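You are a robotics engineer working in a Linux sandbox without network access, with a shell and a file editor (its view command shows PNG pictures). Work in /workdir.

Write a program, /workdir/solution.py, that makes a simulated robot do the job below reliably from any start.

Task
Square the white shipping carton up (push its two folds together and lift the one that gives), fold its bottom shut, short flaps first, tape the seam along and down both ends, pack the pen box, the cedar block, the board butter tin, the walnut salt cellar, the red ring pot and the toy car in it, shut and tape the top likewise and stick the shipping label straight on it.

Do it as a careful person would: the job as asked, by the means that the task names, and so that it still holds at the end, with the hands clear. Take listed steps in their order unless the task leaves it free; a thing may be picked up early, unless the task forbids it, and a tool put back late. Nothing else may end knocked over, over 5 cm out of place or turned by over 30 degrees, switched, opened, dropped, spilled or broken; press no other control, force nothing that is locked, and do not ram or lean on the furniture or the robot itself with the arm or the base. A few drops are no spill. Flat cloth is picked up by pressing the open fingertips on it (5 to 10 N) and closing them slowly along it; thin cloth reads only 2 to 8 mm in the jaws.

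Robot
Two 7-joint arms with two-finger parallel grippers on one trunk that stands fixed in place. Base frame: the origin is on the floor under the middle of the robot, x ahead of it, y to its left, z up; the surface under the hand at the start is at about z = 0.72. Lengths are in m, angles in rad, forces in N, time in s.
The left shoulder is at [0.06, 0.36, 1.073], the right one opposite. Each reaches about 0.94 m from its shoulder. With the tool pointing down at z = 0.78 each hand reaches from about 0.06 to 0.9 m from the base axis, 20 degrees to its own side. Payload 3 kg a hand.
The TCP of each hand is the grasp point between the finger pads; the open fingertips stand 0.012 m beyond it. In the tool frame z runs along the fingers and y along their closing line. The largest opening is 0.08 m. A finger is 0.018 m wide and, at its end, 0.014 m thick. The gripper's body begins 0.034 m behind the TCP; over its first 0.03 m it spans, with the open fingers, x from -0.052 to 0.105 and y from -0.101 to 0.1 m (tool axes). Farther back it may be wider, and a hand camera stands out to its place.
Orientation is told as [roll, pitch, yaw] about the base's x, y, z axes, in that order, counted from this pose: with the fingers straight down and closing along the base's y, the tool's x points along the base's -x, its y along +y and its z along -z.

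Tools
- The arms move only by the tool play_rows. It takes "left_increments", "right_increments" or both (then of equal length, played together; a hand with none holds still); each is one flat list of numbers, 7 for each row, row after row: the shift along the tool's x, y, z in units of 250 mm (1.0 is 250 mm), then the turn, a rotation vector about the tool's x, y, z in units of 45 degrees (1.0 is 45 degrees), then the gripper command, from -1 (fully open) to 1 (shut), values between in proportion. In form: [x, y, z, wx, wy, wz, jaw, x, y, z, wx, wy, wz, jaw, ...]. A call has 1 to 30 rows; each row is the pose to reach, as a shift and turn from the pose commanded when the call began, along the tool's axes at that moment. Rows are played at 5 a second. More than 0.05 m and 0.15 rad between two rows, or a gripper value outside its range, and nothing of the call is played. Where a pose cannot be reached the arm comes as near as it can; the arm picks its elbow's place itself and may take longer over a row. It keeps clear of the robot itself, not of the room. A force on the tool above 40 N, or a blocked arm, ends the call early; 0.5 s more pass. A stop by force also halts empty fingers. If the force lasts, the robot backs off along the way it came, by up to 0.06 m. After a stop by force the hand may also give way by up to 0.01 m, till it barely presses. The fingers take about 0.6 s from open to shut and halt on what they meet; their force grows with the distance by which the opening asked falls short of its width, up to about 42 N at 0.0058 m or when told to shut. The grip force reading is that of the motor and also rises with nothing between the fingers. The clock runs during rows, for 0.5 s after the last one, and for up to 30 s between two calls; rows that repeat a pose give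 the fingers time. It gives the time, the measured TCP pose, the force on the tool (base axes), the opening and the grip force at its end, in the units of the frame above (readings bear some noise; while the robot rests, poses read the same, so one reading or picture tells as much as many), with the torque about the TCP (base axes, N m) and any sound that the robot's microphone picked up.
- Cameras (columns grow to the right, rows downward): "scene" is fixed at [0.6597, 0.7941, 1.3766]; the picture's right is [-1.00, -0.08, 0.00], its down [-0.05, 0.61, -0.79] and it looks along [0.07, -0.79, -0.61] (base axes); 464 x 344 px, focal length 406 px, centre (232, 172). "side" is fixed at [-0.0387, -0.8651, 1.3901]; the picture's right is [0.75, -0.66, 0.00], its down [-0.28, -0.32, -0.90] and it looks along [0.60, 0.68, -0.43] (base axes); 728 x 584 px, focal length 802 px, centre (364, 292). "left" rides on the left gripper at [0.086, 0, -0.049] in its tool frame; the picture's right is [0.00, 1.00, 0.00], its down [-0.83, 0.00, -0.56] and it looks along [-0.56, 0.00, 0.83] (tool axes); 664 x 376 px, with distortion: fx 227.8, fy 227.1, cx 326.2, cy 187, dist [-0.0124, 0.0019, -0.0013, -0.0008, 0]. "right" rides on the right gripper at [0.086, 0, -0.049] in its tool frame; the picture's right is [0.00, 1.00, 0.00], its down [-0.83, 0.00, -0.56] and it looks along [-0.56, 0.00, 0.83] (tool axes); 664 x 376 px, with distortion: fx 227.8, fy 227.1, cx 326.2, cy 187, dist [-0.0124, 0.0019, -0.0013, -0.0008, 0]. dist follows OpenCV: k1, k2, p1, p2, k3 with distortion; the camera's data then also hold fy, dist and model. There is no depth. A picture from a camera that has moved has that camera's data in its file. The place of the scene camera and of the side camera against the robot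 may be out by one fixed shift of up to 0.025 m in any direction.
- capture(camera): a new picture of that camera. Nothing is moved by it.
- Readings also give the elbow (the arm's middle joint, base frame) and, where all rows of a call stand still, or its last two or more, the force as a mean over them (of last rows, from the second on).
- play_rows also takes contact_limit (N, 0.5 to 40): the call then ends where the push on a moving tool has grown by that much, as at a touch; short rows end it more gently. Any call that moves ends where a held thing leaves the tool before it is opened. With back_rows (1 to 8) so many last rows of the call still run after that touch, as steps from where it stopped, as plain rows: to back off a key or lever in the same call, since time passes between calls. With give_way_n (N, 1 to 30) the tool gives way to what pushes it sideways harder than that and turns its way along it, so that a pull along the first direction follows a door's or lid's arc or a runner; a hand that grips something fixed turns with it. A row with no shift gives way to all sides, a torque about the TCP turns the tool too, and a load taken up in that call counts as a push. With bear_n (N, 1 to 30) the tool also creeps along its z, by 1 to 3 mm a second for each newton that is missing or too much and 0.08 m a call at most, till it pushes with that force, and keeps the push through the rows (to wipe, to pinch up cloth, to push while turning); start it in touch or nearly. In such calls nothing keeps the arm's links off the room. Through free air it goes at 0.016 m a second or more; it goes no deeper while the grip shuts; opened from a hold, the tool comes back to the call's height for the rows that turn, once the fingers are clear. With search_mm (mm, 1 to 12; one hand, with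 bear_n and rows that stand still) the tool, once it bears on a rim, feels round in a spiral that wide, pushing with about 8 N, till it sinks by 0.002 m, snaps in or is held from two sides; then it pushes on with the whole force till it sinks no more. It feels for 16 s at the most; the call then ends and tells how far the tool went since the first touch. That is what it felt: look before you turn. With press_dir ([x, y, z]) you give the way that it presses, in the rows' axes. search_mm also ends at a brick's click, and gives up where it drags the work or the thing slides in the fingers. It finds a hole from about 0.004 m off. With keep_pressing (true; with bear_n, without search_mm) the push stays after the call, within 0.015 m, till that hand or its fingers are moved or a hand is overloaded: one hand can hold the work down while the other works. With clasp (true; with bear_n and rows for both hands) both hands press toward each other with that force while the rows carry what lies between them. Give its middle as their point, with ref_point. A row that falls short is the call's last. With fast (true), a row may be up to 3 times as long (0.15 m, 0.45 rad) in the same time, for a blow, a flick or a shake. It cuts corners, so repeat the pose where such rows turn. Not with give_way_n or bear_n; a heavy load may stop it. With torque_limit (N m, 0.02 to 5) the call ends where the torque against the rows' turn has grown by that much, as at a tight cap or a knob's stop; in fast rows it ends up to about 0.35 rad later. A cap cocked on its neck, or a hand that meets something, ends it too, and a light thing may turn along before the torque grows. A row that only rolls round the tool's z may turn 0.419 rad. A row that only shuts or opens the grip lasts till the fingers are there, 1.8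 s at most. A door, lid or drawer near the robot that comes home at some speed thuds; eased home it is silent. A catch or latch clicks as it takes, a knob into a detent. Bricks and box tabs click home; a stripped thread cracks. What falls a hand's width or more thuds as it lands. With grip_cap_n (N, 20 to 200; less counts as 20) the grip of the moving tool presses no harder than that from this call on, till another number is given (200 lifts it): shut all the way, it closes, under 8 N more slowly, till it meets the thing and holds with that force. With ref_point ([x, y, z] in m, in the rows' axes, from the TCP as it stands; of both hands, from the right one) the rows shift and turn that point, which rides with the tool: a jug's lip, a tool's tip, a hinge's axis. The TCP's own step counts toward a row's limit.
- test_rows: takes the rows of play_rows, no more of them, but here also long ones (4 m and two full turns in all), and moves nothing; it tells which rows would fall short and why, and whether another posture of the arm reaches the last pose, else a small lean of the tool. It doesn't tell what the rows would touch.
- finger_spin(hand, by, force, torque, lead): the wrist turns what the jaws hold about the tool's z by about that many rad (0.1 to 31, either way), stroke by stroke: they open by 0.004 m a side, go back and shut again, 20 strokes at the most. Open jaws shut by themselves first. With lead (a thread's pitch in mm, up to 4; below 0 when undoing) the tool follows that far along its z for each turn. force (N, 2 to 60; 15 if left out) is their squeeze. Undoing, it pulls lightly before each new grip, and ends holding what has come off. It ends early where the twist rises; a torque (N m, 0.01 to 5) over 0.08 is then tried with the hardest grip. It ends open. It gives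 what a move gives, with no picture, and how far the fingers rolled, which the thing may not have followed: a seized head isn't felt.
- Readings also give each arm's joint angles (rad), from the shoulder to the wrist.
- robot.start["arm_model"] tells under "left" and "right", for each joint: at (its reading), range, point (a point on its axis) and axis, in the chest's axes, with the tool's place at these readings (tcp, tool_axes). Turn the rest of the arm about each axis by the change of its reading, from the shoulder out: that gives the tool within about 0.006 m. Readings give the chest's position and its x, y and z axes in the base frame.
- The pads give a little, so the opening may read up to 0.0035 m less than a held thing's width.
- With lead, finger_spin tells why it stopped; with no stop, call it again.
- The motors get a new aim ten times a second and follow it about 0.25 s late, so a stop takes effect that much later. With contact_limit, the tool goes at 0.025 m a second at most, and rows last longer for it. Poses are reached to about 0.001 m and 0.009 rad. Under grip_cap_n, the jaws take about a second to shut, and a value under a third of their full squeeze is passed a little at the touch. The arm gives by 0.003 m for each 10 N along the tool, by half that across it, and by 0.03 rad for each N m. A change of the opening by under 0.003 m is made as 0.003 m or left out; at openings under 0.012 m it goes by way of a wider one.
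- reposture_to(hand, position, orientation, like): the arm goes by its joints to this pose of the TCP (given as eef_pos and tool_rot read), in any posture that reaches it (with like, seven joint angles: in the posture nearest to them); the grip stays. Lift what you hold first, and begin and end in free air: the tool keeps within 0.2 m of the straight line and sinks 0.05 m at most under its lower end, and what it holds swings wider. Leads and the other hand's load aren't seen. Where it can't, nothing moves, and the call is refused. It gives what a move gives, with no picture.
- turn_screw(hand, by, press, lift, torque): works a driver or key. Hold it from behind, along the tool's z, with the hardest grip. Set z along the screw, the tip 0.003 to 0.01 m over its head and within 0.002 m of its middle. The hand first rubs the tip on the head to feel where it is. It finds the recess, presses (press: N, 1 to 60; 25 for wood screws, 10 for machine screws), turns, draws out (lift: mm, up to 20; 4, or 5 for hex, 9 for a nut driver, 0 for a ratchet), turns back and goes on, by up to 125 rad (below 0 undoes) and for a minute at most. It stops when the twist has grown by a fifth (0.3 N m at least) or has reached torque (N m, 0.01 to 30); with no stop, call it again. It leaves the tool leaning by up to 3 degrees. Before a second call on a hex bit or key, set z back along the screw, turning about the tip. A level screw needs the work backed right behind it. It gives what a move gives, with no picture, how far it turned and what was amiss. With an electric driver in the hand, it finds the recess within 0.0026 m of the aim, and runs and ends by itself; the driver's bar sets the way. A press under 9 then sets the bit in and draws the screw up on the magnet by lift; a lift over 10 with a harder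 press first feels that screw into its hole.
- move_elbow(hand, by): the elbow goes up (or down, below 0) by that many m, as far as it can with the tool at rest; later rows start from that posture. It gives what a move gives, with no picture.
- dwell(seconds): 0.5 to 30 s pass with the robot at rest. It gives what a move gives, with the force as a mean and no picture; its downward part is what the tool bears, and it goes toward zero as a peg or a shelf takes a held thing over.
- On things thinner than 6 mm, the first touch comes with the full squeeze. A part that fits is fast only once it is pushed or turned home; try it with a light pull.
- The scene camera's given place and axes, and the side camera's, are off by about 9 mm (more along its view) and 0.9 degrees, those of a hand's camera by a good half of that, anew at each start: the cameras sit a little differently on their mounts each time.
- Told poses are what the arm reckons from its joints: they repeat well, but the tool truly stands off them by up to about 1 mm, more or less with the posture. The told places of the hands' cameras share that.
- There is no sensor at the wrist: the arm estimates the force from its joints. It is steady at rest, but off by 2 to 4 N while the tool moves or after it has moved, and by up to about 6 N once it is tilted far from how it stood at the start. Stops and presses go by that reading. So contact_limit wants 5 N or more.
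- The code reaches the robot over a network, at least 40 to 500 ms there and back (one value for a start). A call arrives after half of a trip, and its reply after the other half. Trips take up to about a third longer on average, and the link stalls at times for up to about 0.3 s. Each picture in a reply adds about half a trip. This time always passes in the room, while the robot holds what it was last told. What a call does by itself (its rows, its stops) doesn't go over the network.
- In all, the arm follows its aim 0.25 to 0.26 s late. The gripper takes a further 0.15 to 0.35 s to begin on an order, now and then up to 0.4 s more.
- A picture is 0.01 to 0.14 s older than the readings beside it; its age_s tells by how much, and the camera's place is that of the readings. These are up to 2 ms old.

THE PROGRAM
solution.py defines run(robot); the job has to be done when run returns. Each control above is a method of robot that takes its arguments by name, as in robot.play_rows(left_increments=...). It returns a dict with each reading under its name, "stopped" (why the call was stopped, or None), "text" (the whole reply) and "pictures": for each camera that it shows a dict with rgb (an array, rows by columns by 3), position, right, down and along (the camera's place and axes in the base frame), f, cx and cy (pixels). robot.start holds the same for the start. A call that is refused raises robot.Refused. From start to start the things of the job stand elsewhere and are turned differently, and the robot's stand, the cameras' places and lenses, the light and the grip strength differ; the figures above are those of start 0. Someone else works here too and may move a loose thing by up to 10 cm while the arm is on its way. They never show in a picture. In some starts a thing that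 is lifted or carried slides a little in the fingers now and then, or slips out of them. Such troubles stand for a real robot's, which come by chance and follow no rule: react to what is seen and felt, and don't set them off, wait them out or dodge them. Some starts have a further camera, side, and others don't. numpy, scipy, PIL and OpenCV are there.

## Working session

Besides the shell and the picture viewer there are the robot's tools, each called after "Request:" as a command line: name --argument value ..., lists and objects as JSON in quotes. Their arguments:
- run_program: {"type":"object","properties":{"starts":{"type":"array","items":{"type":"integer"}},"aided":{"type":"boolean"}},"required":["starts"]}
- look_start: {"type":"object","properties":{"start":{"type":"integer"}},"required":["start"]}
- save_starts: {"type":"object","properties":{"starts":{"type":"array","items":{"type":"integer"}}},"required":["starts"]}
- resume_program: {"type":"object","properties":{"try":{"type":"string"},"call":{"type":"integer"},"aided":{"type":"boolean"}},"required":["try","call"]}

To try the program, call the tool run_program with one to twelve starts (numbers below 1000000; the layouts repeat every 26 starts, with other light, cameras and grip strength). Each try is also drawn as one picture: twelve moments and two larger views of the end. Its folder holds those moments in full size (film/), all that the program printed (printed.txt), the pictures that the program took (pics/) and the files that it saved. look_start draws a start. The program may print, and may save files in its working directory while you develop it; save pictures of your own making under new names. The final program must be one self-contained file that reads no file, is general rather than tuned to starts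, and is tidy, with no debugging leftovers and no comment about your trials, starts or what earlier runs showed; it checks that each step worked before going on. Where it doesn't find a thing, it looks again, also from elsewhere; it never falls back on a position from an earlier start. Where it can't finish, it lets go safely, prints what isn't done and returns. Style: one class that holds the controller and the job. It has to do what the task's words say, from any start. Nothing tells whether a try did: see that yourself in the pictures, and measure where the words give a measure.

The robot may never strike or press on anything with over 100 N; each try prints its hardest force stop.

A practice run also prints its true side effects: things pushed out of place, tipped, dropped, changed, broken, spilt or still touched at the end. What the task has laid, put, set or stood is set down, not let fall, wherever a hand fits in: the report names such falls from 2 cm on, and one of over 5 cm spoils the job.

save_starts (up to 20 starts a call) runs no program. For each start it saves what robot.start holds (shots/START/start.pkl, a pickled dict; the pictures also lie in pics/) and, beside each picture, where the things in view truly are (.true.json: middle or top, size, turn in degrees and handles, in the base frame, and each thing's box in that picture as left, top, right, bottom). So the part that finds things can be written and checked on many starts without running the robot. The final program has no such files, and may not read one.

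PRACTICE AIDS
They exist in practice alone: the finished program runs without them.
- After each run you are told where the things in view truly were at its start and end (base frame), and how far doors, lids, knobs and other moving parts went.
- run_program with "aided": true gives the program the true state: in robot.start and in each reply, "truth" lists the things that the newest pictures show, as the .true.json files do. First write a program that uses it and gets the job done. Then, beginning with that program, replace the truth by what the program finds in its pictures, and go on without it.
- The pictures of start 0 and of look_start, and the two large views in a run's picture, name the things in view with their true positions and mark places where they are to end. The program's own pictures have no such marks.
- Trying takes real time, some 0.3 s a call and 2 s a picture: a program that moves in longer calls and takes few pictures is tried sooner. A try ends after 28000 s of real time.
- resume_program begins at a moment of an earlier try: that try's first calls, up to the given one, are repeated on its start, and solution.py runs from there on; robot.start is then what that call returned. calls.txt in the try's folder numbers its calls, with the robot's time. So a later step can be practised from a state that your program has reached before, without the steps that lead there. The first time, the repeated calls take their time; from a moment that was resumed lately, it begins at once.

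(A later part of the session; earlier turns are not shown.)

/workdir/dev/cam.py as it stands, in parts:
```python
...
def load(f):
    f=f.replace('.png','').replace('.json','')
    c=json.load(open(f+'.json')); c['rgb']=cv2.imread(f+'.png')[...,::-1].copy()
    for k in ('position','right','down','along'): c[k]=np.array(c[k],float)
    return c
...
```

```bash
cd /workdir; cat src/p3_job.py src/p4_job.py src/p5_job.py src/p6_job.py
```

```text
    # ------------------------------------------------------------------ squaring the carton up

    @staticmethod
    def at_left_fold(flat, push, lean=0.0):
        return flat @ frame([0, 0.129 - push, 0.0135], turn(X, lean) @ aim(-Z, Y))

    @staticmethod
    def at_right_fold(flat, angle, push):
        y = -0.129 - 0.17 * cos(angle) - BOARD * min(1, 1.2 * sin(angle)) + push
        z = max(0.0135, 0.0045 + 0.17 * sin(angle) - np.interp(angle, [80, 100], [0, 0.004]))
        return flat @ frame([0, y, z], aim(-Z, Y))

    def push_folds(self):
        """Slide the flat carton to a clear place, push its folds together and lift the right one."""
        goal = on_table(0.68, -0.055, 0)
        self.travel(raised(self.at_left_fold(self.tube, 0), 0.22), raised(self.at_right_fold(self.tube, 0, 0), 0.22))
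        self.see_tube(self.look(*HANDS), np.arange(0, 14, 2))
        flat = self.tube
        left, right = self.at_left_fold(flat, -0.006, 12), self.at_right_fold(flat, 0, -0.008)
        self.travel([(raised(left, 0.1), 0.04), raised(left, 0.03)], [(raised(right, 0.1), 0.04), raised(right, 0.03)])
        self.move(left, right, pace=0.01)
        way = [blend(flat, goal, t) for t in np.linspace(0, 1, 6)]
        self.move([self.at_left_fold(at, 0.007, 12) for at in way],
                  [self.at_right_fold(at, 0, 0.007) for at in way], pace=0.006, twist=2)
        self.st("slid")
        self.move(self.at_left_fold(goal, 0.014), self.at_right_fold(goal, 0, 0.014), pace=0.003, twist=3)
        arc = [(angle, np.interp(angle, [8, 25], [0.014, 0.003])) for angle in (6, 10, 15, 20, 25, 33, 42, 50)]
        self.move([self.at_left_fold(goal, push) for _, push in arc],
                  [self.at_right_fold(goal, angle, push) for angle, push in arc], pace=0.008)
        self.move(right=[self.at_right_fold(goal, angle, 0.003) for angle in (40, 30, 20)]
                  + [self.at_right_fold(goal, 8, -0.006)], pace=0.015)
        self.move(left=self.at_left_fold(goal, -0.005), pace=0.005)
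        self.tube, self.shear = goal, 10
        self.rise(*HANDS, height=0.95)

    def break_creases(self):
        """Pin the lowest flap down and fold the tube well past square, so that it stays open."""
        level = aim([cos(12), 0, -sin(12)], Z)
        lookout = frame([0.46, -0.08, 0.93], level)
        self.travel(right=frame([0.66, -0.40, 0.95], self.aimed["right"][:3, :3]))
        self.reposture("left", frame([0.50, 0.1, 0.95], level), "hold flap")
        self.travel(left=(lookout, 0.08))
        self.see_tube(self.look("left"), np.arange(0, 40, 2))
        tube, start = self.tube, self.shear

        def pin(x, z):
            return tube @ frame([x, -0.065, z], level)

        near = self.at_right_fold(tube, start, -0.008)
        self.travel([(pin(-0.19, 0.1), 0), pin(-0.17, 0.018)], [(raised(near, 0.15), 0.04), raised(near, 0.03)])
        self.move([pin(-0.133, 0.018), pin(-0.133, 0.0095)], near, pace=0.008)
        self.st("pinned")
        self.move(right=[self.at_right_fold(tube, angle, 0.002) for angle in np.linspace(start, 134, 32)], pace=0.02)
        self.st("over")
        self.move(right=[self.at_right_fold(tube, angle, 0.002) for angle in np.linspace(134, 75, 12)]
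                  + [self.at_right_fold(tube, 55, -0.005)], pace=0.03)
        self.move([pin(-0.133, 0.025), pin(-0.2, 0.04)], raised(self.aimed["right"], 0.05), pace=0.02)
        self.travel((lookout, 0.08), frame([0.66, -0.36, 1.0], DOWN))
        self.shear = 74
        self.see_tube(self.look("left"), np.arange(10, 110, 3))
        self.st("open")

    @staticmethod
    def clasp(middle, half, roll, droop):
        """Both hands on either side of a frame's origin, fingertips that far out along its y."""
        reach = half + FINGERTIP * cos(droop) + 0.007 * abs(sin(droop))
        return {hand: middle @ frame(side * reach * Y, turn(Y, roll) @ aim(-side * Y, Z) @ turn(Y, -droop))
                for hand, side in SIDE.items()}

    def move_clasped(self, stations, **options):
        self.move(**{hand: [station[hand] for station in stations] for hand in HANDS}, **options)

    def stand_up(self):
        """Clasp the end walls and stand the tube on its top flaps."""
        held = self.tube @ frame([0, -0.13 * cos(self.shear) / sin(self.shear), 0.13])
        self.travel(left=frame([0.46, 0.12, 0.97], self.aimed["left"][:3, :3]))
        for hand in HANDS:
            self.reposture(hand, self.clasp(shifted(held, [-0.04, 0, 0.12]), 0.19, -35, 13)[hand], "stand up")
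        self.travel(**{hand: (T, 0.05) for hand, T in self.clasp(held, 0.15, -35, 13).items()})
        self.move(**self.clasp(held, 0.118, -35, 13), pace=0.005)
        self.st("clasped")
        x, y = WORKPLACE[:2]
        stations = [self.clasp(raised(held, 0.06), 0.118, -35, 13)]
        stations += [self.clasp(frame([x + 0.043 * sin(a), y, 0.9 + 0.043 * cos(a)]), 0.118, a - 35, 13)
                     for a in range(0, 91, 10)]
        self.move_clasped(stations, pace=0.02, twist=6)
        down = frame([x + 0.043, y, TABLE + 0.136])
        self.move(**self.clasp(down, 0.118, 55, 13), pace=0.008)
        self.st("down")
        self.move(**self.clasp(down, 0.15, 55, 13), pace=0.01)
        self.travel(**self.clasp(raised(down, 0.2), 0.2, 0, 30))
        self.box, self.deck, self.flaps = on_table(x, y, -90), 0.187, dict.fromkeys(FLAPS, 0)
        self.reset(*HANDS)

    # ------------------------------------------------------------------ flaps

    def on_deck(self, p, R):
        """A pose given in the box's axes, from the middle of its upper opening."""
        return self.box @ frame(np.asarray(p) + self.deck * Z, R)

    def at_short_flap(self, end, angle, press=0.003):
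        """The shut fingertips ride on a short flap without sliding: on its edge, and past level on their corner."""
        inward = -end * X
        along, outward = inward * sin(angle) + Z * cos(angle), Z * sin(angle) - inward * cos(angle)
        if angle <= 90:
            tip = FLAP * along - 0.005 * inward - np.interp(angle, [40, 70], [press, 0]) * along
        else:
            tip = (FLAP - 0.019) * along + 0.014 * inward
        hinge = [end * HALF_LENGTH, 0.026, SHORT_HINGE - LONG_HINGE]
        return self.on_deck(hinge + tip + 0.002 * outward * sin(angle) + FINGERTIP * Z, aim(-Z, -Y))

    def fold_short_flaps(self):
        """Fold each short flap well into the box, so that it springs back only part of the way."""
        self.find_box()
        self.park("left")
        for end in (1, -1):
            start = self.flaps[end, 0]
            first = self.at_short_flap(end, start)
            over = self.on_deck([0, 0, FLAP + 0.045], np.eye(3))[2, 3]
            self.travel(right=[(raised(first, over - first[2, 3]), 0), raised(first, 0.012)])
            self.move(right=first, pace=0.005)
            self.move(right=[self.at_short_flap(end, angle) for angle in np.linspace(start, 125, 26)], pace=0.02)
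            self.st("short")
            self.move(right=[self.at_short_flap(end, angle, 0) for angle in np.linspace(125, 65, 7)], pace=0.03)
            self.rise("right", height=over)
            self.flaps[end, 0] = 65
        self.find_box()
        self.st("shorts")

    def turn_box(self):
        """Pinch a long flap and turn the standing tube to where the gun can run along its seam."""
        self.park("left")
        goal = on_table(*WORKPLACE)
        pinch = frame([0, -HALF_WIDTH, self.deck + 0.068], aim(-Z, -X))
        self.travel(right=[(raised(self.box @ pinch, 0.075), 0.04)])
        self.move(right=self.box @ pinch, pace=0.02)
        self.grip("right", 0, grip_cap_n=20)
        self.move(right=[blend(self.box, goal, t) @ pinch for t in np.linspace(0, 1, 9)], twist=4.5)
        self.grip("right", 0.04)
        self.box = goal
        self.find_box()
        self.st("turned")

    def at_long_flap(self, side, angle, press=0.004):
        """The fingertips on the edge of a long flap, leaning in from its side."""
        inward = -side * Y
        along, outward = inward * sin(angle) + Z * cos(angle), Z * sin(angle) - inward * cos(angle)
        R = turn(X, -side * 30) @ aim(-Z, side * Y)
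        tip = side * HALF_WIDTH * Y + (FLAP - np.interp(angle, [45, 80], [press, 0])) * along + 0.002 * outward
        if angle >= 60:
            tip -= 0.008 * (along + R[:, 0])
        return self.on_deck(tip - FINGERTIP * R[:, 2], R)

    def fold_long_flaps(self):
        """One hand keeps the short flaps down until the first long flap covers them."""
        def arc(side, start, end, press=0.004):
            return [self.at_long_flap(side, angle, press)
                    for angle in np.linspace(start, end, int(abs(end - start) / 5) + 2)]

        holder = self.on_deck([0, 0.044, 0.009], aim(-Z, Y))
        first = self.at_long_flap(-1, self.flaps[0, -1])
        self.travel([(raised(holder, 0.12), 0.08), raised(holder, 0.05)],
                    [(raised(first, 0.06), 0.06), raised(first, 0.015)])
        self.move(left=holder, pace=0.01)
        self.st("held")
        self.move(right=first, pace=0.005)
        self.move(right=arc(-1, self.flaps[0, -1], 40), pace=0.02)
        second = self.at_long_flap(1, self.flaps[0, 1])
        self.move(left=[shifted(holder, 0.11 * Z + 0.01 * self.box[:3, 1]), (raised(second, 0.03), 0.06)], pace=0.02)
        self.move(right=arc(-1, 40, 92), pace=0.02)
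        self.st("long1")
        away = shifted(first, 0.05 * Z - 0.1 * self.box[:3, 1])
        self.move(right=arc(-1, 90, 40, 0)[::2] + [raised(self.at_long_flap(-1, 40), 0.03), away], pace=0.02)
        self.move(left=[raised(second, 0.01), second], pace=0.005)
        self.move(left=arc(1, self.flaps[0, 1], 92), pace=0.02)
        self.move(left=arc(1, 90, 40, 0)[::2] + [raised(self.at_long_flap(1, 40), 0.05)], pace=0.02)
        self.flaps = dict(zip(FLAPS, (42, 87, 42, 87)))
        self.find_box()
        self.st("longs")

    # ------------------------------------------------------------------ taping

    def straddle(self):
        """The left fingers press both long flaps shut near the close end, one on each."""
        pose = self.on_deck([-0.08, 0, 0.012], turn(Y, -15) @ aim(-Z, -X))
        self.travel(left=[(raised(pose, 0.113), 0.08), raised(pose, 0.075)])
        self.move(left=[raised(pose, 0.048), (raised(pose, 0.033), 0.06), (raised(pose, 0.018), 0.046),
                        (raised(pose, 0.007), 0.04), pose], pace=0.005)

    def at_roller(self, along, height, lean):
        """The tool pose that puts the gun's roller over the seam; lean is the gun's slope toward its handle."""
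        R = aim(Y, -X * cos(lean) + Z * sin(lean))
        return self.on_deck([along, 0, height], R) @ np.linalg.inv(self.roller)

    def take_gun(self):
        self.find_gun()
        grasp = self.gun @ frame([0, 0, 0.029], DOWN @ turn(Y, -17))
        self.travel(right=[(raised(grasp, 0.25), 0.06), raised(grasp, 0.06)])
        self.move(right=grasp, pace=0.012)
        self.grip("right", 0, grip_cap_n=200)
        self.move(right=raised(grasp, 0.02), pace=0.004)
        self.move(right=raised(grasp, 0.25), pace=0.025)
        self.gun_rest = grasp
        self.roller = frame(R=turn(Y, 17)) @ frame([-0.1745, -0.0335, 0])

    def gun_aloft(self):
        return frame([0.70, -0.38, TABLE + self.deck + 0.21], turn(Z, 30) @ turn(Y, -20) @ turn(X, 45) @ DOWN @ turn(Y, -17))

    def run_tape(self):
        """Up the far end, along the seam and down the close end, where the blade cuts the tape."""
        def run(*stations, **options):
            self.move(right=[self.at_roller(*station) for station in stations], **options)
            self.gs(stations[-1])

        self.move(right=[self.gun_aloft(), self.at_roller(0.15, 0.04, 84), self.at_roller(0.147, -0.058, 92)], twist=6)
        self.gs("pre")
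        run((0.127, -0.058, 95), pace=0.004)
        run((0.127, -0.03, 95), pace=0.004)
        run((0.127, -0.005, 95), pace=0.004)
        run((0.13, 0.005, 92), (0.126, 0.01, 86), (0.118, 0.01, 80), pace=0.003, twist=3)
        run((0.05, 0.01, 80), pace=0.005)
        self.st("top")
        aside = self.on_deck([0, 0.068, 0.0095], turn(X, -40) @ aim(-Z, Y))
        v = self.box[:3, 1]
        self.move(left=raised(self.aimed["left"], 0.03), pace=0.01)
        self.move(left=[(shifted(self.aimed["left"], 0.1 * v + 0.03 * Z), 0.06), shifted(aside, 0.06 * v + 0.04 * Z),
                        raised(aside, 0.02)])
        self.move(left=aside, pace=0.005)
        self.st("aside")
        run((-0.04, 0.01, 60), (-0.12, 0.01, 45), pace=0.01)
        run((-0.128, 0.009, 32), (-0.135, 0.004, 22), (-0.137, -0.004, 20), pace=0.004, twist=4.5)
        run((-0.133, -0.02, 20), (-0.131, -0.055, 20), pace=0.004)
        run((-0.133, -0.055, 52), twist=3)
        run((-0.17, -0.055, 52), pace=0.005)
        self.st("taped")

    def return_gun(self):
        self.move(right=[self.at_roller(-0.17, 0.05, 60), self.at_roller(-0.05, 0.08, 70), self.gun_aloft(),
                         raised(self.gun_rest, 0.2), raised(self.gun_rest, 0.02)], twist=7)
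        self.move(right=self.gun_rest, pace=0.004)
        self.grip("right", 0.055)
        self.move(left=raised(self.aimed["left"], 0.03), right=raised(self.gun_rest, 0.05), pace=0.012)
        self.reset(*HANDS)
        self.st("gun back", "gun")

    def turn_over(self):
        """Clasp the side walls and turn the box onto its taped bottom."""
        self.flaps = dict.fromkeys(FLAPS, 90)
        self.find_box()

        def held(box, height, roll, half=0.084):
            return self.clasp(raised(box, height), half, roll, 13 * cos(roll))

        self.park(*HANDS)
        for hand in HANDS:
            self.reposture(hand, held(self.box, 0.28, -180, 0.15)[hand], "turn over")
        self.travel(**{hand: (T, 0.07) for hand, T in held(self.box, 0.115, -180, 0.11).items()})
        self.move(**held(self.box, 0.115, -180), pace=0.005)
        self.st("clasped")
        goal = on_table(*WORKPLACE)
        self.move_clasped([held(self.box, 0.19, roll) for roll in range(-180, 1, 10)], pace=0.02, twist=6)
        self.move_clasped([held(goal, 0.19, 0), held(goal, 0.088, 0)], pace=0.015)
        self.move(**held(goal, 0.079, 0), pace=0.003)
        self.st("down")
        self.move(**held(goal, 0.079, 0, 0.12), pace=0.01)
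        self.travel(**held(goal, 0.28, 0, 0.16))
        self.box, self.deck, self.flaps = goal, 2 * LONG_HINGE + BOARD / 2, dict.fromkeys(FLAPS, 0)
        self.reset(*HANDS)
        self.find_box()

    # ------------------------------------------------------------------ packing

    @staticmethod
    def over_good(good, row, offset, height, lean=None):
        """The left hand over a good, jaws across it; far from the shoulder it leans outward to reach."""
        yaw = 90 * row + wrap(heading(good) - 90, 180)
        R = turn(Z, yaw) @ DOWN
        place = good[:3, 3] + offset * R[:, 0] + height * Z
        if lean is None:
            lean = np.interp(np.linalg.norm(place[:2] - SHOULDER), [0.765, 0.8, 0.83], [0, 8, 18])
        return frame(place, turn(R[:, 0], row * lean) @ R)

    def find_good(self, name):
        row = GOODS[name][2]
        facing = turn(Z, 90 * row) @ DOWN
        lookouts = [frame([0.72, 0.22, 0.98], DOWN), frame([0.62, 0.3, 1.05], DOWN), frame([0.70, 0.10, 1.05], DOWN)]

        def hover(good):
            return frame(np.minimum(good[:3, 3], [0.82, 1, 1]) + [0, 0.03 * row, 0.15], facing)

        return self.locate("left", name, raised(on_table(0.77, 0.22, -90), BOARD_TOP), lookouts, hover)

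    def draw_nearer(self, good, name):
        """Press the farther fingertip on a good that lies beyond reach and drag it toward the robot."""
        height, row = GOODS[name][1:3]
        lean = 12
        over = self.over_good(good, row, 0, height, lean)
        outward = unit(over[:3, 1] * over[0, 1] * [1, 1, 0])
        fingertip = FINGERTIP * over[:3, 2] + 0.04 * over[:3, 1] * np.sign(over[0, 1])
        touch = shifted(over, -fingertip - 0.012 * outward)
        self.travel(left=[(raised(touch, 0.06), 0.08), raised(touch, 0.008)])
        self.move(left=raised(touch, -0.0025), pace=0.003)
        self.st("pressing")
        self.move(left=shifted(self.aimed["left"], (0.80 - good[0, 3]) * outward), pace=0.006)
        self.st("drawn", name)
        self.move(left=raised(self.aimed["left"], 0.1))

    def pick(self, name):
        width, _, row, offset = GOODS[name][:4]
        good = self.find_good(name)
        if np.linalg.norm(good[:2, 3] - SHOULDER) > 0.81:
            self.draw_nearer(good, name)
            good = self.find_good(name)
        grasp = self.over_good(good, row, offset, 0.02)
        self.travel(left=[(raised(grasp, 0.08), width + 0.016), raised(grasp, 0.035)])
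        self.grip("left", width + 0.016)
        self.move(left=grasp, contact_limit=10)
        self.grip("left", 0, grip_cap_n=20)
        self.move(left=raised(grasp, 0.02), pace=0.007)
        self.move(left=raised(grasp, 0.22), pace=0.03)
        self.say("picked")
        return grasp[2, 3] - good[2, 3]

    def stow(self, name, held_at):
        """Set a good down in the box. The hand fits only in the middle, so a finger's back pushes it to its end."""
        width, height, row, _, end, goal = GOODS[name]

        def at(along, z, lean=0):
            way = end or -1
            return self.box @ frame([way * along, row * 0.026, FLOOR + z], turn(Y, -way * lean) @ aim(-Z, -row * Y))

        self.travel(left=[at(0, 0.245), at(0, 0.215)], pace=0.03)
        self.move(left=[at(0, 0.06), at(0.016, held_at + 0.012)], contact_limit=12)
        self.attempt(left=at(0.016, held_at - 0.001), contact_limit=8)
        self.st("down", name)
        self.grip("left", width + 0.008)
        if end:
            if end < 0:
                self.move(left=at(0.022, 0.024, 7), pace=0.004, twist=3)
            here = raised(self.aimed["left"], 0.002)
            self.move(left=[(shifted(here, -0.002 * end * self.box[:3, 0]), width + 0.016), at(0.014, height + 0.02)], pace=0.01)
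            lean, reach = (17, 0.031) if width > 0.05 else (11, 0.025) if end > 0 else (7, 0.022)
            self.move(left=(at(-reach, height + 0.023, -lean), 0), pace=0.012, twist=6)
            self.grip("left", 0)
            self.move(left=at(-reach, height + 0.007, -lean), contact_limit=8)
            self.st("behind", name)
            face = goal - width / 2 - 0.018
            self.move(left=[at(-0.008, 0.022), at(min(face, 0.014), 0.021)], pace=0.004, twist=3)
            self.move(left=[(self.aimed["left"], opening) for opening in np.linspace(0, 2 * max(face - 0.014, 0), 8)])
            self.st("pushed", name)
            self.move(left=(at(0, 0.023), 0.01), pace=0.01)
        self.move(left=[raised(self.aimed["left"], 0.04), at(0, 0.08), at(0, 0.25)], pace=0.025)

    def check_box(self):
        self.travel(right=(self.viewpoint(self.box[:3, 3] + Z * 0.1, -105, 38, 0.36), 0.08))
        self.grip("left", 0.08)
        self.see_box(self.look(*HANDS))

    def pack(self):
        for name in GOODS:
            self.stow(name, self.pick(name))
            self.check_box()
        self.park("left")

    STEPS = ["calibrate", "push_folds", "break_creases", "stand_up", "fold_short_flaps", "turn_box", "fold_long_flaps",
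             "straddle", "take_gun", "run_tape", "return_gun", "turn_over", "pack"]
```

```bash
cd /workdir; cat src/aid.py build.py dev/fake.py; ls dev runs | head -150
```

```text
import pickle, base64, time


class Dev(CartonPacker):
    calls = 0

    def call(self, control, **a):
        self.calls += 1
        r = super().call(control, **a)
        heard = [l for l in r["text"].splitlines() if l.startswith("heard")]
        if heard: print("     ", self.calls, heard)
        return r

    def play(self, rows, **o):
        stop = super().play(rows, **o)
        if stop:
            print("   STOP", self.calls, stop[:130], {h: self.readings[h + "_joint angles"] for h in rows} if "short" in stop else "")
            if "fell short" in stop:
                a = {}
                for h in rows:
                    D = np.linalg.inv(self.aimed[h]) @ rows[h][-1][0]
                    a[h + "_increments"] = [float(v) for v in (*(D[:3, 3] / .25), *(Rotation.from_matrix(D[:3, :3]).as_rotvec() * 4 / math.pi), 0)]
                print("   TEST", self.call("test_rows", **a)["text"][:600])
        return stop

    def things(self):
        return {t["name"].replace("white shipping carton", "C"): t for t in self.readings.get("truth", [])}

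    def say(self, tag=""):
        s = f"[{self.calls} {self.readings['time_s']:.0f}s] {tag}"
        for h in HANDS[:1 if self.step == "pack" else 2]:
            d, a = apart(self.aimed[h], self.pose(h))
            s += f" | {h[0]} {np.round(self.pose(h)[:3,3],3).tolist()} e{d*1000:.1f} F{np.round(self.force(h)).astype(int).tolist()} g{self.gap(h):.4f}"
        print(s.replace(", ", ","))

    def truth(self, *keys):
        out = []
        for n, t in self.things().items():
            if "now" in t:
                if abs(t["now"]) > 1.5 and abs(t["now"] - 90) > 1.5: out.append(f"{''.join(w[0] for w in n.split()[1:]) if 'flap' in n else n[2:4]+'W'}={t['now']:.0f}")
            elif n in GOODS and n in keys and hasattr(self, "box"):
                out.append(f"{n.split()[-1]} {apply(np.linalg.inv(self.box), t['centre']).round(3).tolist()} y{t.get('yaw')} t{t.get('tilt')}")
            elif (n == "C" and self.step != "pack") or any(k in n for k in keys):
                out.append(f"{n} {t.get('centre')} y{t.get('yaw')} t{t.get('tilt')}")
        print("      T:", "; ".join(sorted(out)))

    def st(self, tag="", *keys, cam="scene"):
        self.say(tag)
        if self.step in WATCH: self.call("capture", camera=cam); self.truth(*keys)

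    def true_box(self, T):
        t = T["C"]; yaw = heading(self.box) + wrap(t["yaw"] - heading(self.box), 180)
        shear = [T[n]["now"] if "back" not in n else 180 - T[n]["now"] for n in ("C right wall", "C left wall", "C back wall") if n in T]
        c = np.array(t["centre"]); v = turn(Z, yaw) @ Y
        if "C back wall" in T: m = (c + T["C back wall"]["centre"]) / 2
        else: m = c + v * 0.087 * np.sign(v @ (self.box[:3, 3] - c))
        box = on_table(m[0], m[1], yaw); flaps = {k: 0.0 for k in ((1, 0), (-1, 0), (0, 1), (0, -1))}
        for n, f in T.items():
            if "flap" in n and f["pivot"][2] > TABLE + self.deck - 0.02:
                p = apply(np.linalg.inv(box), f["pivot"])
                flaps[(int(np.sign(p[0])), 0) if abs(p[0]) > abs(p[1]) else (0, int(np.sign(p[1])))] = f["now"]
        return box, flaps

    def capture(self, hand):
        reply = self.call("capture", camera=hand)
        r = self.make_view(hand, reply["pictures"][hand])
        self.shots = getattr(self, "shots", 0) + 1
        pickle.dump(dict(view=r, truth=reply.get("truth"), step=getattr(self, "step", None), call=self.calls,
                         state={k: getattr(self, k, None) for k in ("box", "deck", "flaps", "tube", "shear")},
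                         tool={h: self.pose(h) for h in HANDS}), open(f"view_{self.calls:03d}_{hand}.pkl", "wb"))
        self._seen = {**getattr(self, "_seen", {}), **self.things()}
        return r

    def calibrate(self):
        super().calibrate()
        print("   flat", self.tube[:2, 3].round(4), round(heading(self.tube), 1), round(self.shear, 1))
        for h in HANDS: print("   cal", h, (self.correction[h][:3, 3] * 1000).round(1), np.degrees(Rotation.from_matrix(self.correction[h][:3, :3]).as_rotvec()).round(2))

    def survey(self):
        self.rise(*HANDS, height=1.0)
        self.travel(left=frame([0.66, 0.23, 0.98], DOWN), right=frame([0.70, -0.42, 1.0], DOWN)); self.look(*HANDS)
        self.travel(left=frame([0.80, 0.23, 0.86], turn(Z, 90) @ DOWN), right=self.viewpoint([0.9, -0.3, 0.79], 180, 45, 0.25)); self.look(*HANDS)
        self.travel(left=frame([0.70, 0.23, 0.86], turn(Z, -90) @ DOWN), right=frame([0.74, -0.46, 0.9], DOWN)); self.look(*HANDS)

    STEPS = ["calibrate", "survey"] if False else CartonPacker.STEPS

    def gs(self, tag):
        d, a = apart(self.aimed["right"], self.pose("right"))
        print("   gun", tag, (self.force("right") @ self.box[:3, :3]).round(1), f"gap {self.gap('right'):.4f} e {d*1000:.1f} {a:.1f}", np.round(self.readings["right_joint angles"], 1))

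    def dbg(self, name, score, T):
        t = self._seen.get("red tape gun" if name == "tape gun" else name)
        print("   spot", name, round(float(score), 2), T[:2, 3].round(4), round(heading(T), 1), t and (t["centre"][:2], t["yaw"]))

    def dbg2(self, q, share):
        print("   fit", q[:2].round(4), q[2:].round(1).tolist(), round(float(share), 2))

    def look(self, *hands):
        self._seen = {}
        return super().look(*hands)

    def see_box(self, views):
        super().see_box(views)
        if "C" in self._seen:
            box, flaps = self.true_box(self._seen); print("   true", box[:2, 3].round(4), round(heading(box)), [flaps[f] for f in FLAPS])


def run(robot):
    job = Dev.__new__(Dev) if STATE else Dev(robot)
    job.robot, job.readings = robot, dict(robot.start)
    steps = list(job.STEPS)
    if STATE:
        state = pickle.loads(base64.b64decode(STATE))
        job.__dict__.update(state)
        steps = steps[steps.index(FIRST):]
    t0 = time.time()
    for name in steps:
        state = {k: v for k, v in job.__dict__.items() if k not in ("robot", "readings") and not k.startswith("_")}
        state["calls"] = job.calls
        pickle.dump(state, open(f"state_{name}.pkl", "wb"))
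        print(f"== {name} call={job.calls} t={job.readings['time_s']:.0f} real={time.time()-t0:.0f}")
        job.step = name
        try:
            getattr(job, name)()
        except Trouble as e:
            import traceback
            print("TROUBLE", e, [f"{f.name}:{f.lineno}" for f in traceback.extract_tb(e.__traceback__)][1:]); job.st("trouble"); break
        if name == LAST:
            nxt = steps[steps.index(name) + 1] if name != steps[-1] else "end"
            state = {k: v for k, v in job.__dict__.items() if k not in ("robot", "readings") and not k.startswith("_")}
            state["calls"] = job.calls
            pickle.dump(state, open(f"state_{nxt}.pkl", "wb"))
            print(f"== stop before {nxt} call={job.calls}"); break
    print(f"== end call={job.calls} t={job.readings['time_s']:.0f} real={time.time()-t0:.0f}")
#!/usr/bin/env python3
"""build.py [--final] [-r RUN FIRST] [-l LAST]"""
import sys, glob, base64, pickle
a = sys.argv[1:]
src = "".join(open(f).read() for f in sorted(glob.glob("/workdir/src/p[0-8]*.py")))
if "--final" in a:
    src += open("/workdir/src/p9_run.py").read()
else:
    state = first = last = None
    if "-r" in a:
        run, first = a[a.index("-r") + 1:a.index("-r") + 3]
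        d = glob.glob(f"/workdir/runs/{int(run):03d}_*")[0]
        f = (glob.glob(f"{d}/**/state_{first}.pkl", recursive=True) or glob.glob(f"{d}/**/state_end.pkl", recursive=True))[0]
        raw = open(f, "rb").read(); state = base64.b64encode(raw).decode()
        print("resume", d.split("/")[-1], "call", pickle.loads(raw)["calls"])
    if "-l" in a: last = a[a.index("-l") + 1]
    src += open("/workdir/src/aid.py").read() + f"\nSTATE, FIRST, LAST, WATCH = {state!r}, {first!r}, {last!r}, {(a[a.index('-w') + 1].split(',') if '-w' in a else [])!r}\n"
compile(src, "solution.py", "exec")
open("/workdir/solution.py", "w").write(src)
"""kinematic dry run of solution steps: python3 dev/fake.py [steps..]"""
import sys, glob, numpy as np, math
sys.path.insert(0, '/workdir/dev')
import kin
src = "".join(open(f).read() for f in sorted(glob.glob("/workdir/src/p[0-8]*.py")))
M = {}; exec(compile(src, "job", "exec"), M); globals().update({k: v for k, v in M.items() if not k.startswith("__")})
class Fake(CartonPacker):
    def __init__(s):
        s.q = {h: kin.ARM[h].at.copy() for h in HANDS}; s.T = {h: kin.ARM[h].fk(s.q[h]) for h in HANDS}
        s.aimed = dict(s.T); s.opening = {h: .08 for h in HANDS}; s.sounds = []; s.correction = {h: np.eye(4) for h in HANDS}; s.bad = 0; s.verbose = False
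        s.tube = on_table(.74, -.035, 0); s.shear = 2; s.flaps = {k: 0. for k in ((1, 0), (-1, 0), (0, 1), (0, -1))}
    def pose(s, h): return s.aimed[h]
    def force(s, h): return np.zeros(3)
    def gap(s, h): return max(s.opening[h], .022)
    def where(s):
        import traceback
        return [f"{f.name}:{f.lineno}" for f in traceback.extract_stack() if f.filename == "job" and f.name not in ("attempt", "move", "travel")]
    def play(s, rows, **o):
        for h, path in rows.items():
            A = kin.ARM[h]; worst = 0; mm = 9
            for T, g in path:
                s.q[h], (d, a) = A.ik(T, s.q[h], it=30); w = d + .1 * a
                m = min((s.q[h] - A.lo).min(), (A.hi - s.q[h]).min())
                if w > worst: worst, wq, wp = w, s.q[h].round(2), T[:3, 3].round(3)
                if m < mm: mm, mq = m, s.q[h].round(2)
                s.aimed[h], s.opening[h] = T, g
            if worst > .002:
                s.bad += 1
                if s.verbose is not None: print("SHORT", h, round(worst, 3), wp, wq, s.where())
            elif s.verbose and (mm < .1 or mq[3] < .6): print("tight", h, mq, s.where())
    def reposture(s, h, T, p):
        s.q[h], (d, a) = kin.ARM[h].ik(T, POSTURES[p][h]); s.aimed[h] = T
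        if d + .1 * a > .002: print("REPOSTURE SHORT", h, d, a, s.where())
    def capture(s, h): return None
    def st(s, *a, **k): pass
    gs = say = dbg = st
    def spot(s, v, name, *a): return 1, raised(on_table(*s.goods[name]), .015)
    goods = {'pen box': (.929, .218, -93), 'cedar block': (.759, .184, -97), 'board butter tin': (.85, .271, -94), 'walnut salt cellar': (.844, .177, -94), 'red ring pot': (.765, .278, -94), 'toy car': (.687, .233, -90)}
    def draw_nearer(s, g, n): super().draw_nearer(g, n); s.goods = {**s.goods, n: (.8, *s.goods[n][1:])}
    def fit_mounts(s, v): return [1]*8
    def find_flat(s): s.tube = getattr(s, "tube", on_table(.74, -.035, 0)); s.shear = getattr(s, "shear", 2)
    def see_box(s, *a): pass
    see_tube = see_box
    def find_gun(s): s.gun = on_table(.737, -.467, 0)
if __name__ == "__main__":
    f = Fake(); f.verbose = True
    for n in sys.argv[1:] or f.STEPS:
        print("==", n); getattr(f, n)()
dev:
base.py
boxtest.py
cam.py
e1.py
e10.py
e11.py
e12.py
e13.py
e14.py
e15.py
e16.py
e17.py
e18.py
e19.py
e2.py
e3.py
e4.py
e5.py
e6.py
e7.py
e8.py
e9.py
fake.py
fitsolid.py
k20.py
k21.py
k22.py
k23.py
k24.py
kin.py
lay.py
over.py
shots.py
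spot.py
t1.py
vis.py
wp.py
wp2.py

runs:
003_start9
004_start6
005_start9
006_start9
007_start9
008_start9
009_start9
010_start9
011_start9
012_start9
013_start9
014_start9
015_start9
016_start9
017_start9
018_start9
019_start9
020_start9
021_start9
022_start9
023_start9
024_start9
025_start9
026_start9
027_start9
028_start9
029_start9
030_start9
031_start9
032_start9
033_start9
034_start9
035_start1
036_start1
037_start1
038_start1
039_start1
040_start2
040_start5
040_start9
041_start15
041_start5
042_start0
042_start15
042_start2
042_start4
042_start5
042_start8
043_start1
044_start1
045_start1
046_start1
047_start1
048_start1
```

View /workdir/start0/pics/000_side.png

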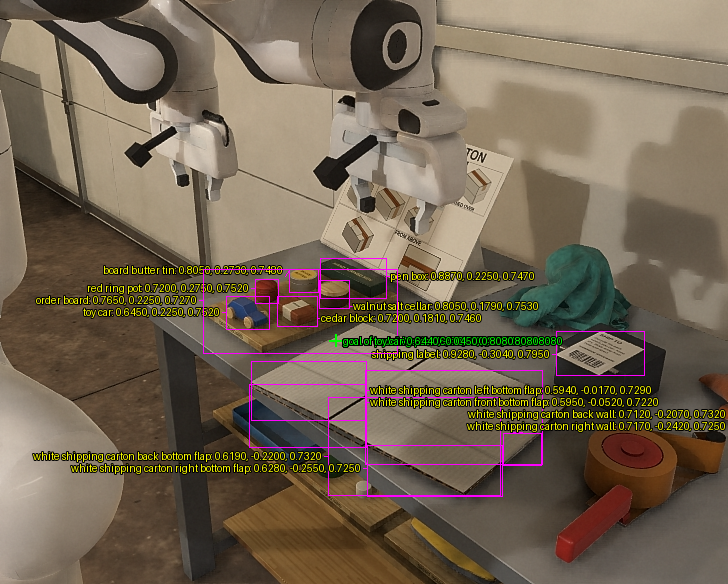

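```bash
cd /workdir; ls -la --time-style=full-iso runs | tail -16; ls runs/048_start1; cat runs/048_start1/printed.txt | cut -c1-220; nproc; cat mont.py
```

```text
drwxr-xr-x  4 agent agent 4096 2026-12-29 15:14:15.889439908 +0000 040_start5
drwxr-xr-x  4 agent agent 4096 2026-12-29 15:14:14.653439863 +0000 040_start9
drwxr-xr-x  4 agent agent 4096 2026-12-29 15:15:24.889442430 +0000 041_start15
drwxr-xr-x  4 agent agent 4096 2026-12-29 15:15:25.961442469 +0000 041_start5
drwxr-xr-x  4 agent agent 4096 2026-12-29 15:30:26.761475393 +0000 042_start0
drwxr-xr-x  4 agent agent 4096 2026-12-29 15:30:13.833474920 +0000 042_start15
drwxr-xr-x  4 agent agent 4096 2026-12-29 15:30:26.477475382 +0000 042_start2
drwxr-xr-x  4 agent agent 4096 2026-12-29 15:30:13.265474899 +0000 042_start4
drwxr-xr-x  4 agent agent 4096 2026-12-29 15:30:13.449474906 +0000 042_start5
drwxr-xr-x  4 agent agent 4096 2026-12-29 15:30:10.861474812 +0000 042_start8
drwxr-xr-x  4 agent agent 4096 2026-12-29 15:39:31.937495318 +0000 043_start1
drwxr-xr-x  4 agent agent 4096 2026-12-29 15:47:13.465512187 +0000 044_start1
drwxr-xr-x  4 agent agent 4096 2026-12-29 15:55:24.813530145 +0000 045_start1
drwxr-xr-x  4 agent agent 4096 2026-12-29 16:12:25.401567447 +0000 046_start1
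drwxr-xr-x  4 agent agent 4096 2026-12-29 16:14:34.005572147 +0000 047_start1
drwxr-xr-x  4 agent agent 4096 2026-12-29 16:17:27.365578484 +0000 048_start1
calls.txt
film
film.png
pics
printed.txt
solution.py
state_pack.pkl
view_175_left.pkl
view_178_left.pkl
view_203_left.pkl
view_204_right.pkl
view_207_left.pkl
view_210_left.pkl
view_235_left.pkl
view_236_right.pkl
view_239_left.pkl
view_242_left.pkl
== pack call=172 t=355 real=0
   spot board butter tin 0.8 [0.8427 0.2739] -90.0 ([0.843, 0.273], -90.0)
[184 372s] picked | l [0.842,0.27,0.974] e0.8 F[0,2,0] g0.0536
   STOP 187 stopped in row 1 (left hand): the force on the tool changed by as much as was asked; the commanded pose now lies on the row's line 
[187 386s] down | l [0.689,-0.055,0.749] e0.0 F[0,0,2] g0.0536
      T: tin [0.015, 0.03, 0.022] y-102.0 t5
[193 392s] behind | l [0.642,-0.047,0.76] e0.8 F[0,0,2] g0.0000
      T: tin [0.015, 0.03, 0.019] y-102.0 t4
[196 399s] pushed | l [0.686,-0.057,0.749] e1.1 F[-2,1,1] g0.0580
      T: tin [0.083, 0.025, 0.02] y-116.0 t0
   fit [ 0.6693 -0.0793] [-10.9, 90.1, 1.2, 0.4, 1.0, 0.3] 0.86
   true [ 0.67  -0.079] -11 [0.6, 0.0, 0.7, -0.0]
   spot walnut salt cellar 0.89 [0.8414 0.1795] -90.0 ([0.843, 0.179], -90.0)
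[216 426s] picked | l [0.841,0.182,0.975] e1.4 F[0,2,1] g0.0561
[219 440s] down | l [0.68,-0.109,0.749] e2.7 F[-3,3,3] g0.0561
      T: cellar [0.016, -0.03, 0.028] y-101.0 t7
[225 447s] behind | l [0.634,-0.1,0.769] e0.8 F[0,1,3] g0.0000
      T: cellar [0.01, -0.03, 0.022] y-102.0 t0
[228 453s] pushed | l [0.677,-0.108,0.748] e1.2 F[-2,1,2] g0.0570
      T: cellar [0.088, -0.031, 0.026] y-96.0 t0
   fit [ 0.6776 -0.0811] [-10.2, 90.1, 1.2, 0.1, 1.0, -0.6] 0.86
   true [ 0.678 -0.081] -10 [0.6, 0.0, 0.7, -1.5]
   spot toy car 0.92 [0.6823 0.2261] -87.5 ([0.683, 0.227], -86.0)
[248 482s] picked | l [0.682,0.219,0.975] e1.3 F[-2,2,0] g0.0260
      249 ['heard: thud']
   STOP 249 stopped in row 7 (left hand): the held thing left the tool; the commanded pose is now the measured one 
TROUBLE stopped in row 7 (left hand): the held thing left the tool; the commanded pose is now the measured one ['pack:970', 'stow:941', 'travel:239', 'move:231']
[249 484s] trouble | l [0.682,0.03,0.973] e0.0 F[-1,2,1] g0.0180
      T: 
== end call=250 t=484 real=124
2
#!/usr/bin/env python3
"""mont.py [-s scale] [-w cols] [-c x0,y0,x1,y1] files... -> v/m.png"""
import sys,argparse,glob,os
from PIL import Image, ImageDraw
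ap=argparse.ArgumentParser(); ap.add_argument('-s',type=float,default=1); ap.add_argument('-w',type=int,default=3); ap.add_argument('-c',default=None); ap.add_argument('-o',default='/workdir/v/m.png'); ap.add_argument('-g',type=float,default=1.0); ap.add_argument('f',nargs='+')
a=ap.parse_args()
ims=[]
for f in a.f:
    im=Image.open(f).convert('RGB')
    if a.c: im=im.crop(tuple(int(v) for v in a.c.split(',')))
    if a.g!=1: im=im.point(lambda v:int(255*(v/255)**a.g))
    im=im.resize((int(im.width*a.s),int(im.height*a.s)),Image.LANCZOS)
    ImageDraw.Draw(im).text((4,4),f.replace('/workdir/','').replace('runs/','').replace('pics/',''),fill=(255,255,0))
    ims.append(im)
w=max(i.width for i in ims); h=max(i.height for i in ims)
W=min(a.w,len(ims)); H=(len(ims)+W-1)//W
M=Image.new('RGB',(w*W,h*H))
for k,im in enumerate(ims): M.paste(im,(w*(k%W),h*(k//W)))
M.save(a.o); print(M.size)
```

```bash
cd /workdir; cat dev/e18.py dev/e19.py | cut -c1-220; cat runs/034_start9/printed.txt | cut -c1-200 | head -40; cat dev/kin.py | head -70
```

```text
def run(robot):
    b = Base(robot)
    def st(t='',cams=('left',)):
        b.say(t)
        for cam in cams: b.shot(cam)
        print('    ',[(n,t['centre'],t.get('size'),t.get('yaw'),t.get('tilt'),t.get('foot_top_z')) for n,t in b.things().items() if 'label' in n])
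    def up(T,h): return frame(T[:3,3]+Z*h,T[:3,:3])
    th=math.radians(30); z=np.array([math.cos(th),0,-math.sin(th)])
    R=aim(z,x=-Y)
    def P(x,zz=0.797): return frame([x,-0.32,zz],R)
    b.go(left=frame([0.74,-0.06,0.86],aim([0.35,-0.75,-0.55],x=-Z*0+np.array([0,-0.5,0.8]))),right=frame([0.6,-0.32,1.0],DOWN))
    repose(b,'right',P(0.78,0.93))
    b.go(right=P(0.84),jaws=dict(right=0.025)); st('pre')
    b.go(right=P(0.874),step=0.01); st('at')
    b.grip(right=0,opts=dict(grip_cap_n=20)); b.grip(right=0); st('pinched')
    b.go(right=P(0.86,0.81),step=0.005); st('pull')
    b.go(right=P(0.82,0.85),step=0.01); st('pull2',('left','side'))
def run(robot):
    b = Base(robot); b.jaw['right']=0
    def st(t='',cams=('left',)):
        b.say(t)
        for cam in cams: b.shot(cam)
        print('    ',[(t['centre'],t.get('yaw'),t.get('tilt'),t.get('foot_top_z')) for n,t in b.things().items() if 'ng label' in n])
    def P(x,zz,th,y=-0.17):
        th=math.radians(th); return frame([x,y,zz],aim([math.cos(th),0,-math.sin(th)],x=-Y))
    b.go(left=frame([0.74,0.06,0.82],aim([0.0,-0.95,-0.25],x=Z)),right=[P(.78,.88,35,-.32),P(.70,.88,40)]); st('over')
    b.go(right=P(.70,.808,40),step=0.01); st('near')
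    b.go(right=P(.70,.800,40),step=0.002); st('touch')
    b.grip(right=0.012); st('open')
    b.go(right=P(.685,.775,50),step=0.004,jaws=dict(right=0.02)); st('lower')
    b.go(right=P(.678,.762,58),step=0.004); st('lower2')
    b.go(right=P(.65,.765,58),step=0.004); st('out')
[18.7] over | l p=[0.74, 0.059, 0.82] e=1.1/0.008 F=[1.7, -3.9, -0.4] g=0.0800 | r p=[0.7, -0.17, 0.881] e=1.0/0.007 F=[-2.3, -2.0, -0.1] g=0.0004
     [([0.737, -0.17, 0.839], -90.0, 51, [0.796, 0.882])]
[20.9] near | l p=[0.74, 0.06, 0.82] e=0.4/0.009 F=[2.0, -4.1, -0.5] g=0.0800 | r p=[0.7, -0.17, 0.809] e=0.9/0.006 F=[-2.2, 0.0, 2.0] g=0.0004
     [([0.743, -0.17, 0.771], -90.0, 43, [0.733, 0.809])]
[22.6] touch | l p=[0.74, 0.06, 0.82] e=0.5/0.009 F=[2.0, -4.1, -0.5] g=0.0800 | r p=[0.7, -0.17, 0.801] e=1.5/0.006 F=[-0.6, -0.9, 0.8] g=0.0004
     [([0.745, -0.17, 0.768], -90.0, 38, [0.733, 0.802])]
[23.8] open | l p=[0.74, 0.06, 0.82] e=0.5/0.009 F=[2.0, -4.2, -0.4] g=0.0800 | r p=[0.7, -0.17, 0.801] e=1.5/0.006 F=[-0.6, -0.9, 0.9] g=0.0123
     [([0.743, -0.169, 0.765], -90.0, 35, [0.733, 0.798])]
[26.0] lower | l p=[0.74, 0.06, 0.82] e=0.4/0.009 F=[1.8, -4.0, -0.3] g=0.0800 | r p=[0.685, -0.169, 0.776] e=1.0/0.002 F=[-0.6, -0.9, 0.3] g=0.0204
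     [([0.731, -0.17, 0.752], -90.0, 19, [0.733, 0.771])]
[27.5] lower2 | l p=[0.74, 0.06, 0.82] e=0.4/0.009 F=[1.9, -4.1, -0.2] g=0.0800 | r p=[0.679, -0.17, 0.763] e=1.3/0.003 F=[-0.6, -0.8, -0.3] g=0.0204
     [([0.725, -0.17, 0.746], -91.0, 13, [0.733, 0.759])]
[29.7] out | l p=[0.74, 0.06, 0.82] e=0.5/0.008 F=[2.4, -4.3, -0.1] g=0.0800 | r p=[0.65, -0.17, 0.767] e=1.7/0.004 F=[-1.3, 0.3, 0.2] g=0.0204
     [([0.696, -0.17, 0.748], -91.0, 15, [0.733, 0.762])]
import pickle, numpy as np, math
from scipy.spatial.transform import Rotation as Rot
from base import *
S=pickle.load(open('/workdir/shots/9/start.pkl','rb'))
AM=S['arm_model']; CH=np.array([0,0,1.073])
def rod(a,t):
    K=np.array([[0,-a[2],a[1]],[a[2],0,-a[0]],[-a[1],a[0],0]])
    return np.eye(3)+math.sin(t)*K+(1-math.cos(t))*K@K
class Arm:
    def __init__(s,h):
        m=AM[h]; s.h=h
        s.at=np.array(m['at']); s.lo,s.hi=np.array(m['range']).T
        s.pt=np.array(m['point'])+CH; s.ax=np.array([unit(a) for a in m['axis']])
        s.T0=frame(np.array(m['tcp'])+CH,Rot.from_matrix(np.array(m['tool_axes']).T).as_matrix())
    def fk(s,q,full=False):
        R=np.eye(3); p=np.zeros(3); P=[];A=[]
        for i in range(7):
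            P.append(R@s.pt[i]+p); A.append(R@s.ax[i])
            Ri=rod(s.ax[i],q[i]-s.at[i]); p=p+R@(s.pt[i]-Ri@s.pt[i]); R=R@Ri
        T=frame(p,R)@s.T0
        return (T,np.array(P),np.array(A)) if full else T
    def ik(s,T,q=None,it=150,margin=0.03):
        q=np.array(s.at if q is None else q,float)
        for k in range(it):
            F,P,A=s.fk(q,True)
            e=np.r_[T[:3,3]-F[:3,3],0.3*Rot.from_matrix(T[:3,:3]@F[:3,:3].T).as_rotvec()]
            if np.linalg.norm(e)<3e-4 and k>8: break
            J=np.vstack([np.cross(A,F[:3,3]-P).T,0.3*A.T])
            Ji=J.T@np.linalg.inv(J@J.T+1e-3*np.eye(6)*min(1,np.linalg.norm(e)*10+0.01))
            mid=(s.lo+s.hi)/2; u=(q-mid)/((s.hi-s.lo)/2)
            d=Ji@e+(np.eye(7)-Ji@J)@(-0.15*u**5)*(k<it*0.6)
            d*=min(1,0.25/np.abs(d).max())
            q=np.clip(q+d,s.lo+margin,s.hi-margin)
        F=s.fk(q); return q,apart(F,T)
    def best(s,T,n=12,seed=0):
        r=np.random.default_rng(seed); out=[]
        for k in range(n):
            q,(d,a)=s.ik(T,s.at if k==0 else np.clip(s.at+r.normal(0,0.9,7),s.lo,s.hi))
            if d<0.002 and a<0.02: out.append((min((q-s.lo).min(),(s.hi-q).min()),q))
        return sorted(out,key=lambda x:np.linalg.norm(x[1]-s.at))
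    def track(s,Ts,q=None):
        q=np.array(s.at if q is None else q); A=s.fk(q); res=[]
        for T in Ts:
            d,a=apart(A,T); n=max(1,math.ceil(max(d/0.05,a/0.2))); worst=0
            for i in range(n):
                q,(d,a)=s.ik(blend(A,T,(i+1)/n),q,it=40); worst=max(worst,d+0.1*a)
            res.append((q.copy(),worst)); A=T
        return res
L,R_=Arm('left'),Arm('right'); ARM={'left':L,'right':R_}
if __name__=='__main__':
    print(R_.fk([-0.147, 0.74, -0.12, 1.344, 0.035, 1.255, -0.262]).round(3))
    head=np.array([0.62+0.032,-0.25+0.176,0.95])
    for T in [cam_pose(head+[-0.015,0.02,0.13],head+[-0.01,0,0],-Y),cam_pose(head+[-0.015,0.08,0.10],head+[-0.01,0,0],Y),cam_pose(head+[-0.015,0.08,0.10],head+[-0.01,0,0],-Y)]:
        print(T.round(2), L.track([T]))
```

```bash
cd /workdir; cat > /tmp/l.py <<'E'
import json,glob
for s in list(range(10)):
    T={}
    for f in glob.glob(f'shots/{s}/pics/*.true.json'):
        d=json.load(open(f)); d=d if isinstance(d,list) else d.get('things',d)
        for t in d: T[t['name']]=t
    print(s,[(n.split()[-1],t['centre'][:2],t.get('yaw')) for n,t in T.items() if any(k in n for k in('label','gun','pen box','order')) or n=='white shipping carton'])
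print(sorted(T))
E
python3 /tmp/l.py; ls shots/1/pics; tail -5 runs/048_start1/calls.txt | cut -c1-200
```

```text
0 [('carton', [0.688, -0.039], -82.0), ('box', [0.887, 0.225], -89.0), ('label', [0.928, -0.304], -91.0), ('board', [0.765, 0.225], -90.0)]
1 [('carton', [0.728, -0.021], -104.0), ('box', [0.925, 0.225], -89.0), ('label', [0.926, -0.286], -102.0), ('board', [0.803, 0.226], -90.0)]
2 [('carton', [0.719, -0.033], -90.0), ('box', [0.887, 0.225], -89.0), ('label', [0.941, -0.307], -88.0)]
3 [('carton', [0.686, -0.066], -79.0), ('box', [0.908, 0.206], -97.0), ('label', [0.952, -0.303], -85.0)]
4 [('carton', [0.721, -0.053], -92.0), ('box', [0.887, 0.225], -89.0), ('label', [0.951, -0.301], -86.0)]
5 [('carton', [0.683, -0.055], -77.0), ('box', [0.929, 0.218], -93.0), ('label', [0.933, -0.254], -111.0), ('board', [0.807, 0.225], -94.0)]
6 [('carton', [0.724, -0.068], -90.0), ('box', [0.86, 0.211], -94.0), ('label', [0.927, -0.315], -89.0), ('board', [0.739, 0.222], -95.0)]
7 [('carton', [0.69, -0.063], -90.0), ('box', [0.887, 0.225], -89.0), ('label', [0.949, -0.26], -87.0)]
8 [('carton', [0.733, -0.043], -88.0), ('box', [0.924, 0.21], -97.0), ('label', [0.94, -0.288], -87.0)]
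9 [('carton', [0.74, -0.035], -90.0), ('box', [0.887, 0.225], -89.0), ('label', [0.924, -0.32], -90.0), ('board', [0.765, 0.225], -90.0)]
['board butter tin', 'cedar block', 'order board', 'pen box', 'red ring pot', 'shipping label', 'toy car', 'walnut salt cellar', 'white shipping carton', 'white shipping carton back bottom flap', 'white shipping carton back wall', 'white shipping carton front bottom flap', 'white shipping carton inside', 'white shipping carton left bottom flap', 'white shipping carton right bottom flap', 'white shipping carton right wall']
000_left.json
000_left.png
000_left.true.json
000_right.json
000_right.png
000_right.true.json
000_scene.json
000_scene.png
000_scene.true.json
000_side.json
000_side.png
000_side.true.json
246 478.6 s play_rows
247 479.8 s play_rows
248 481.8 s play_rows
249 483.7 s play_rows
250 483.9 s capture
```

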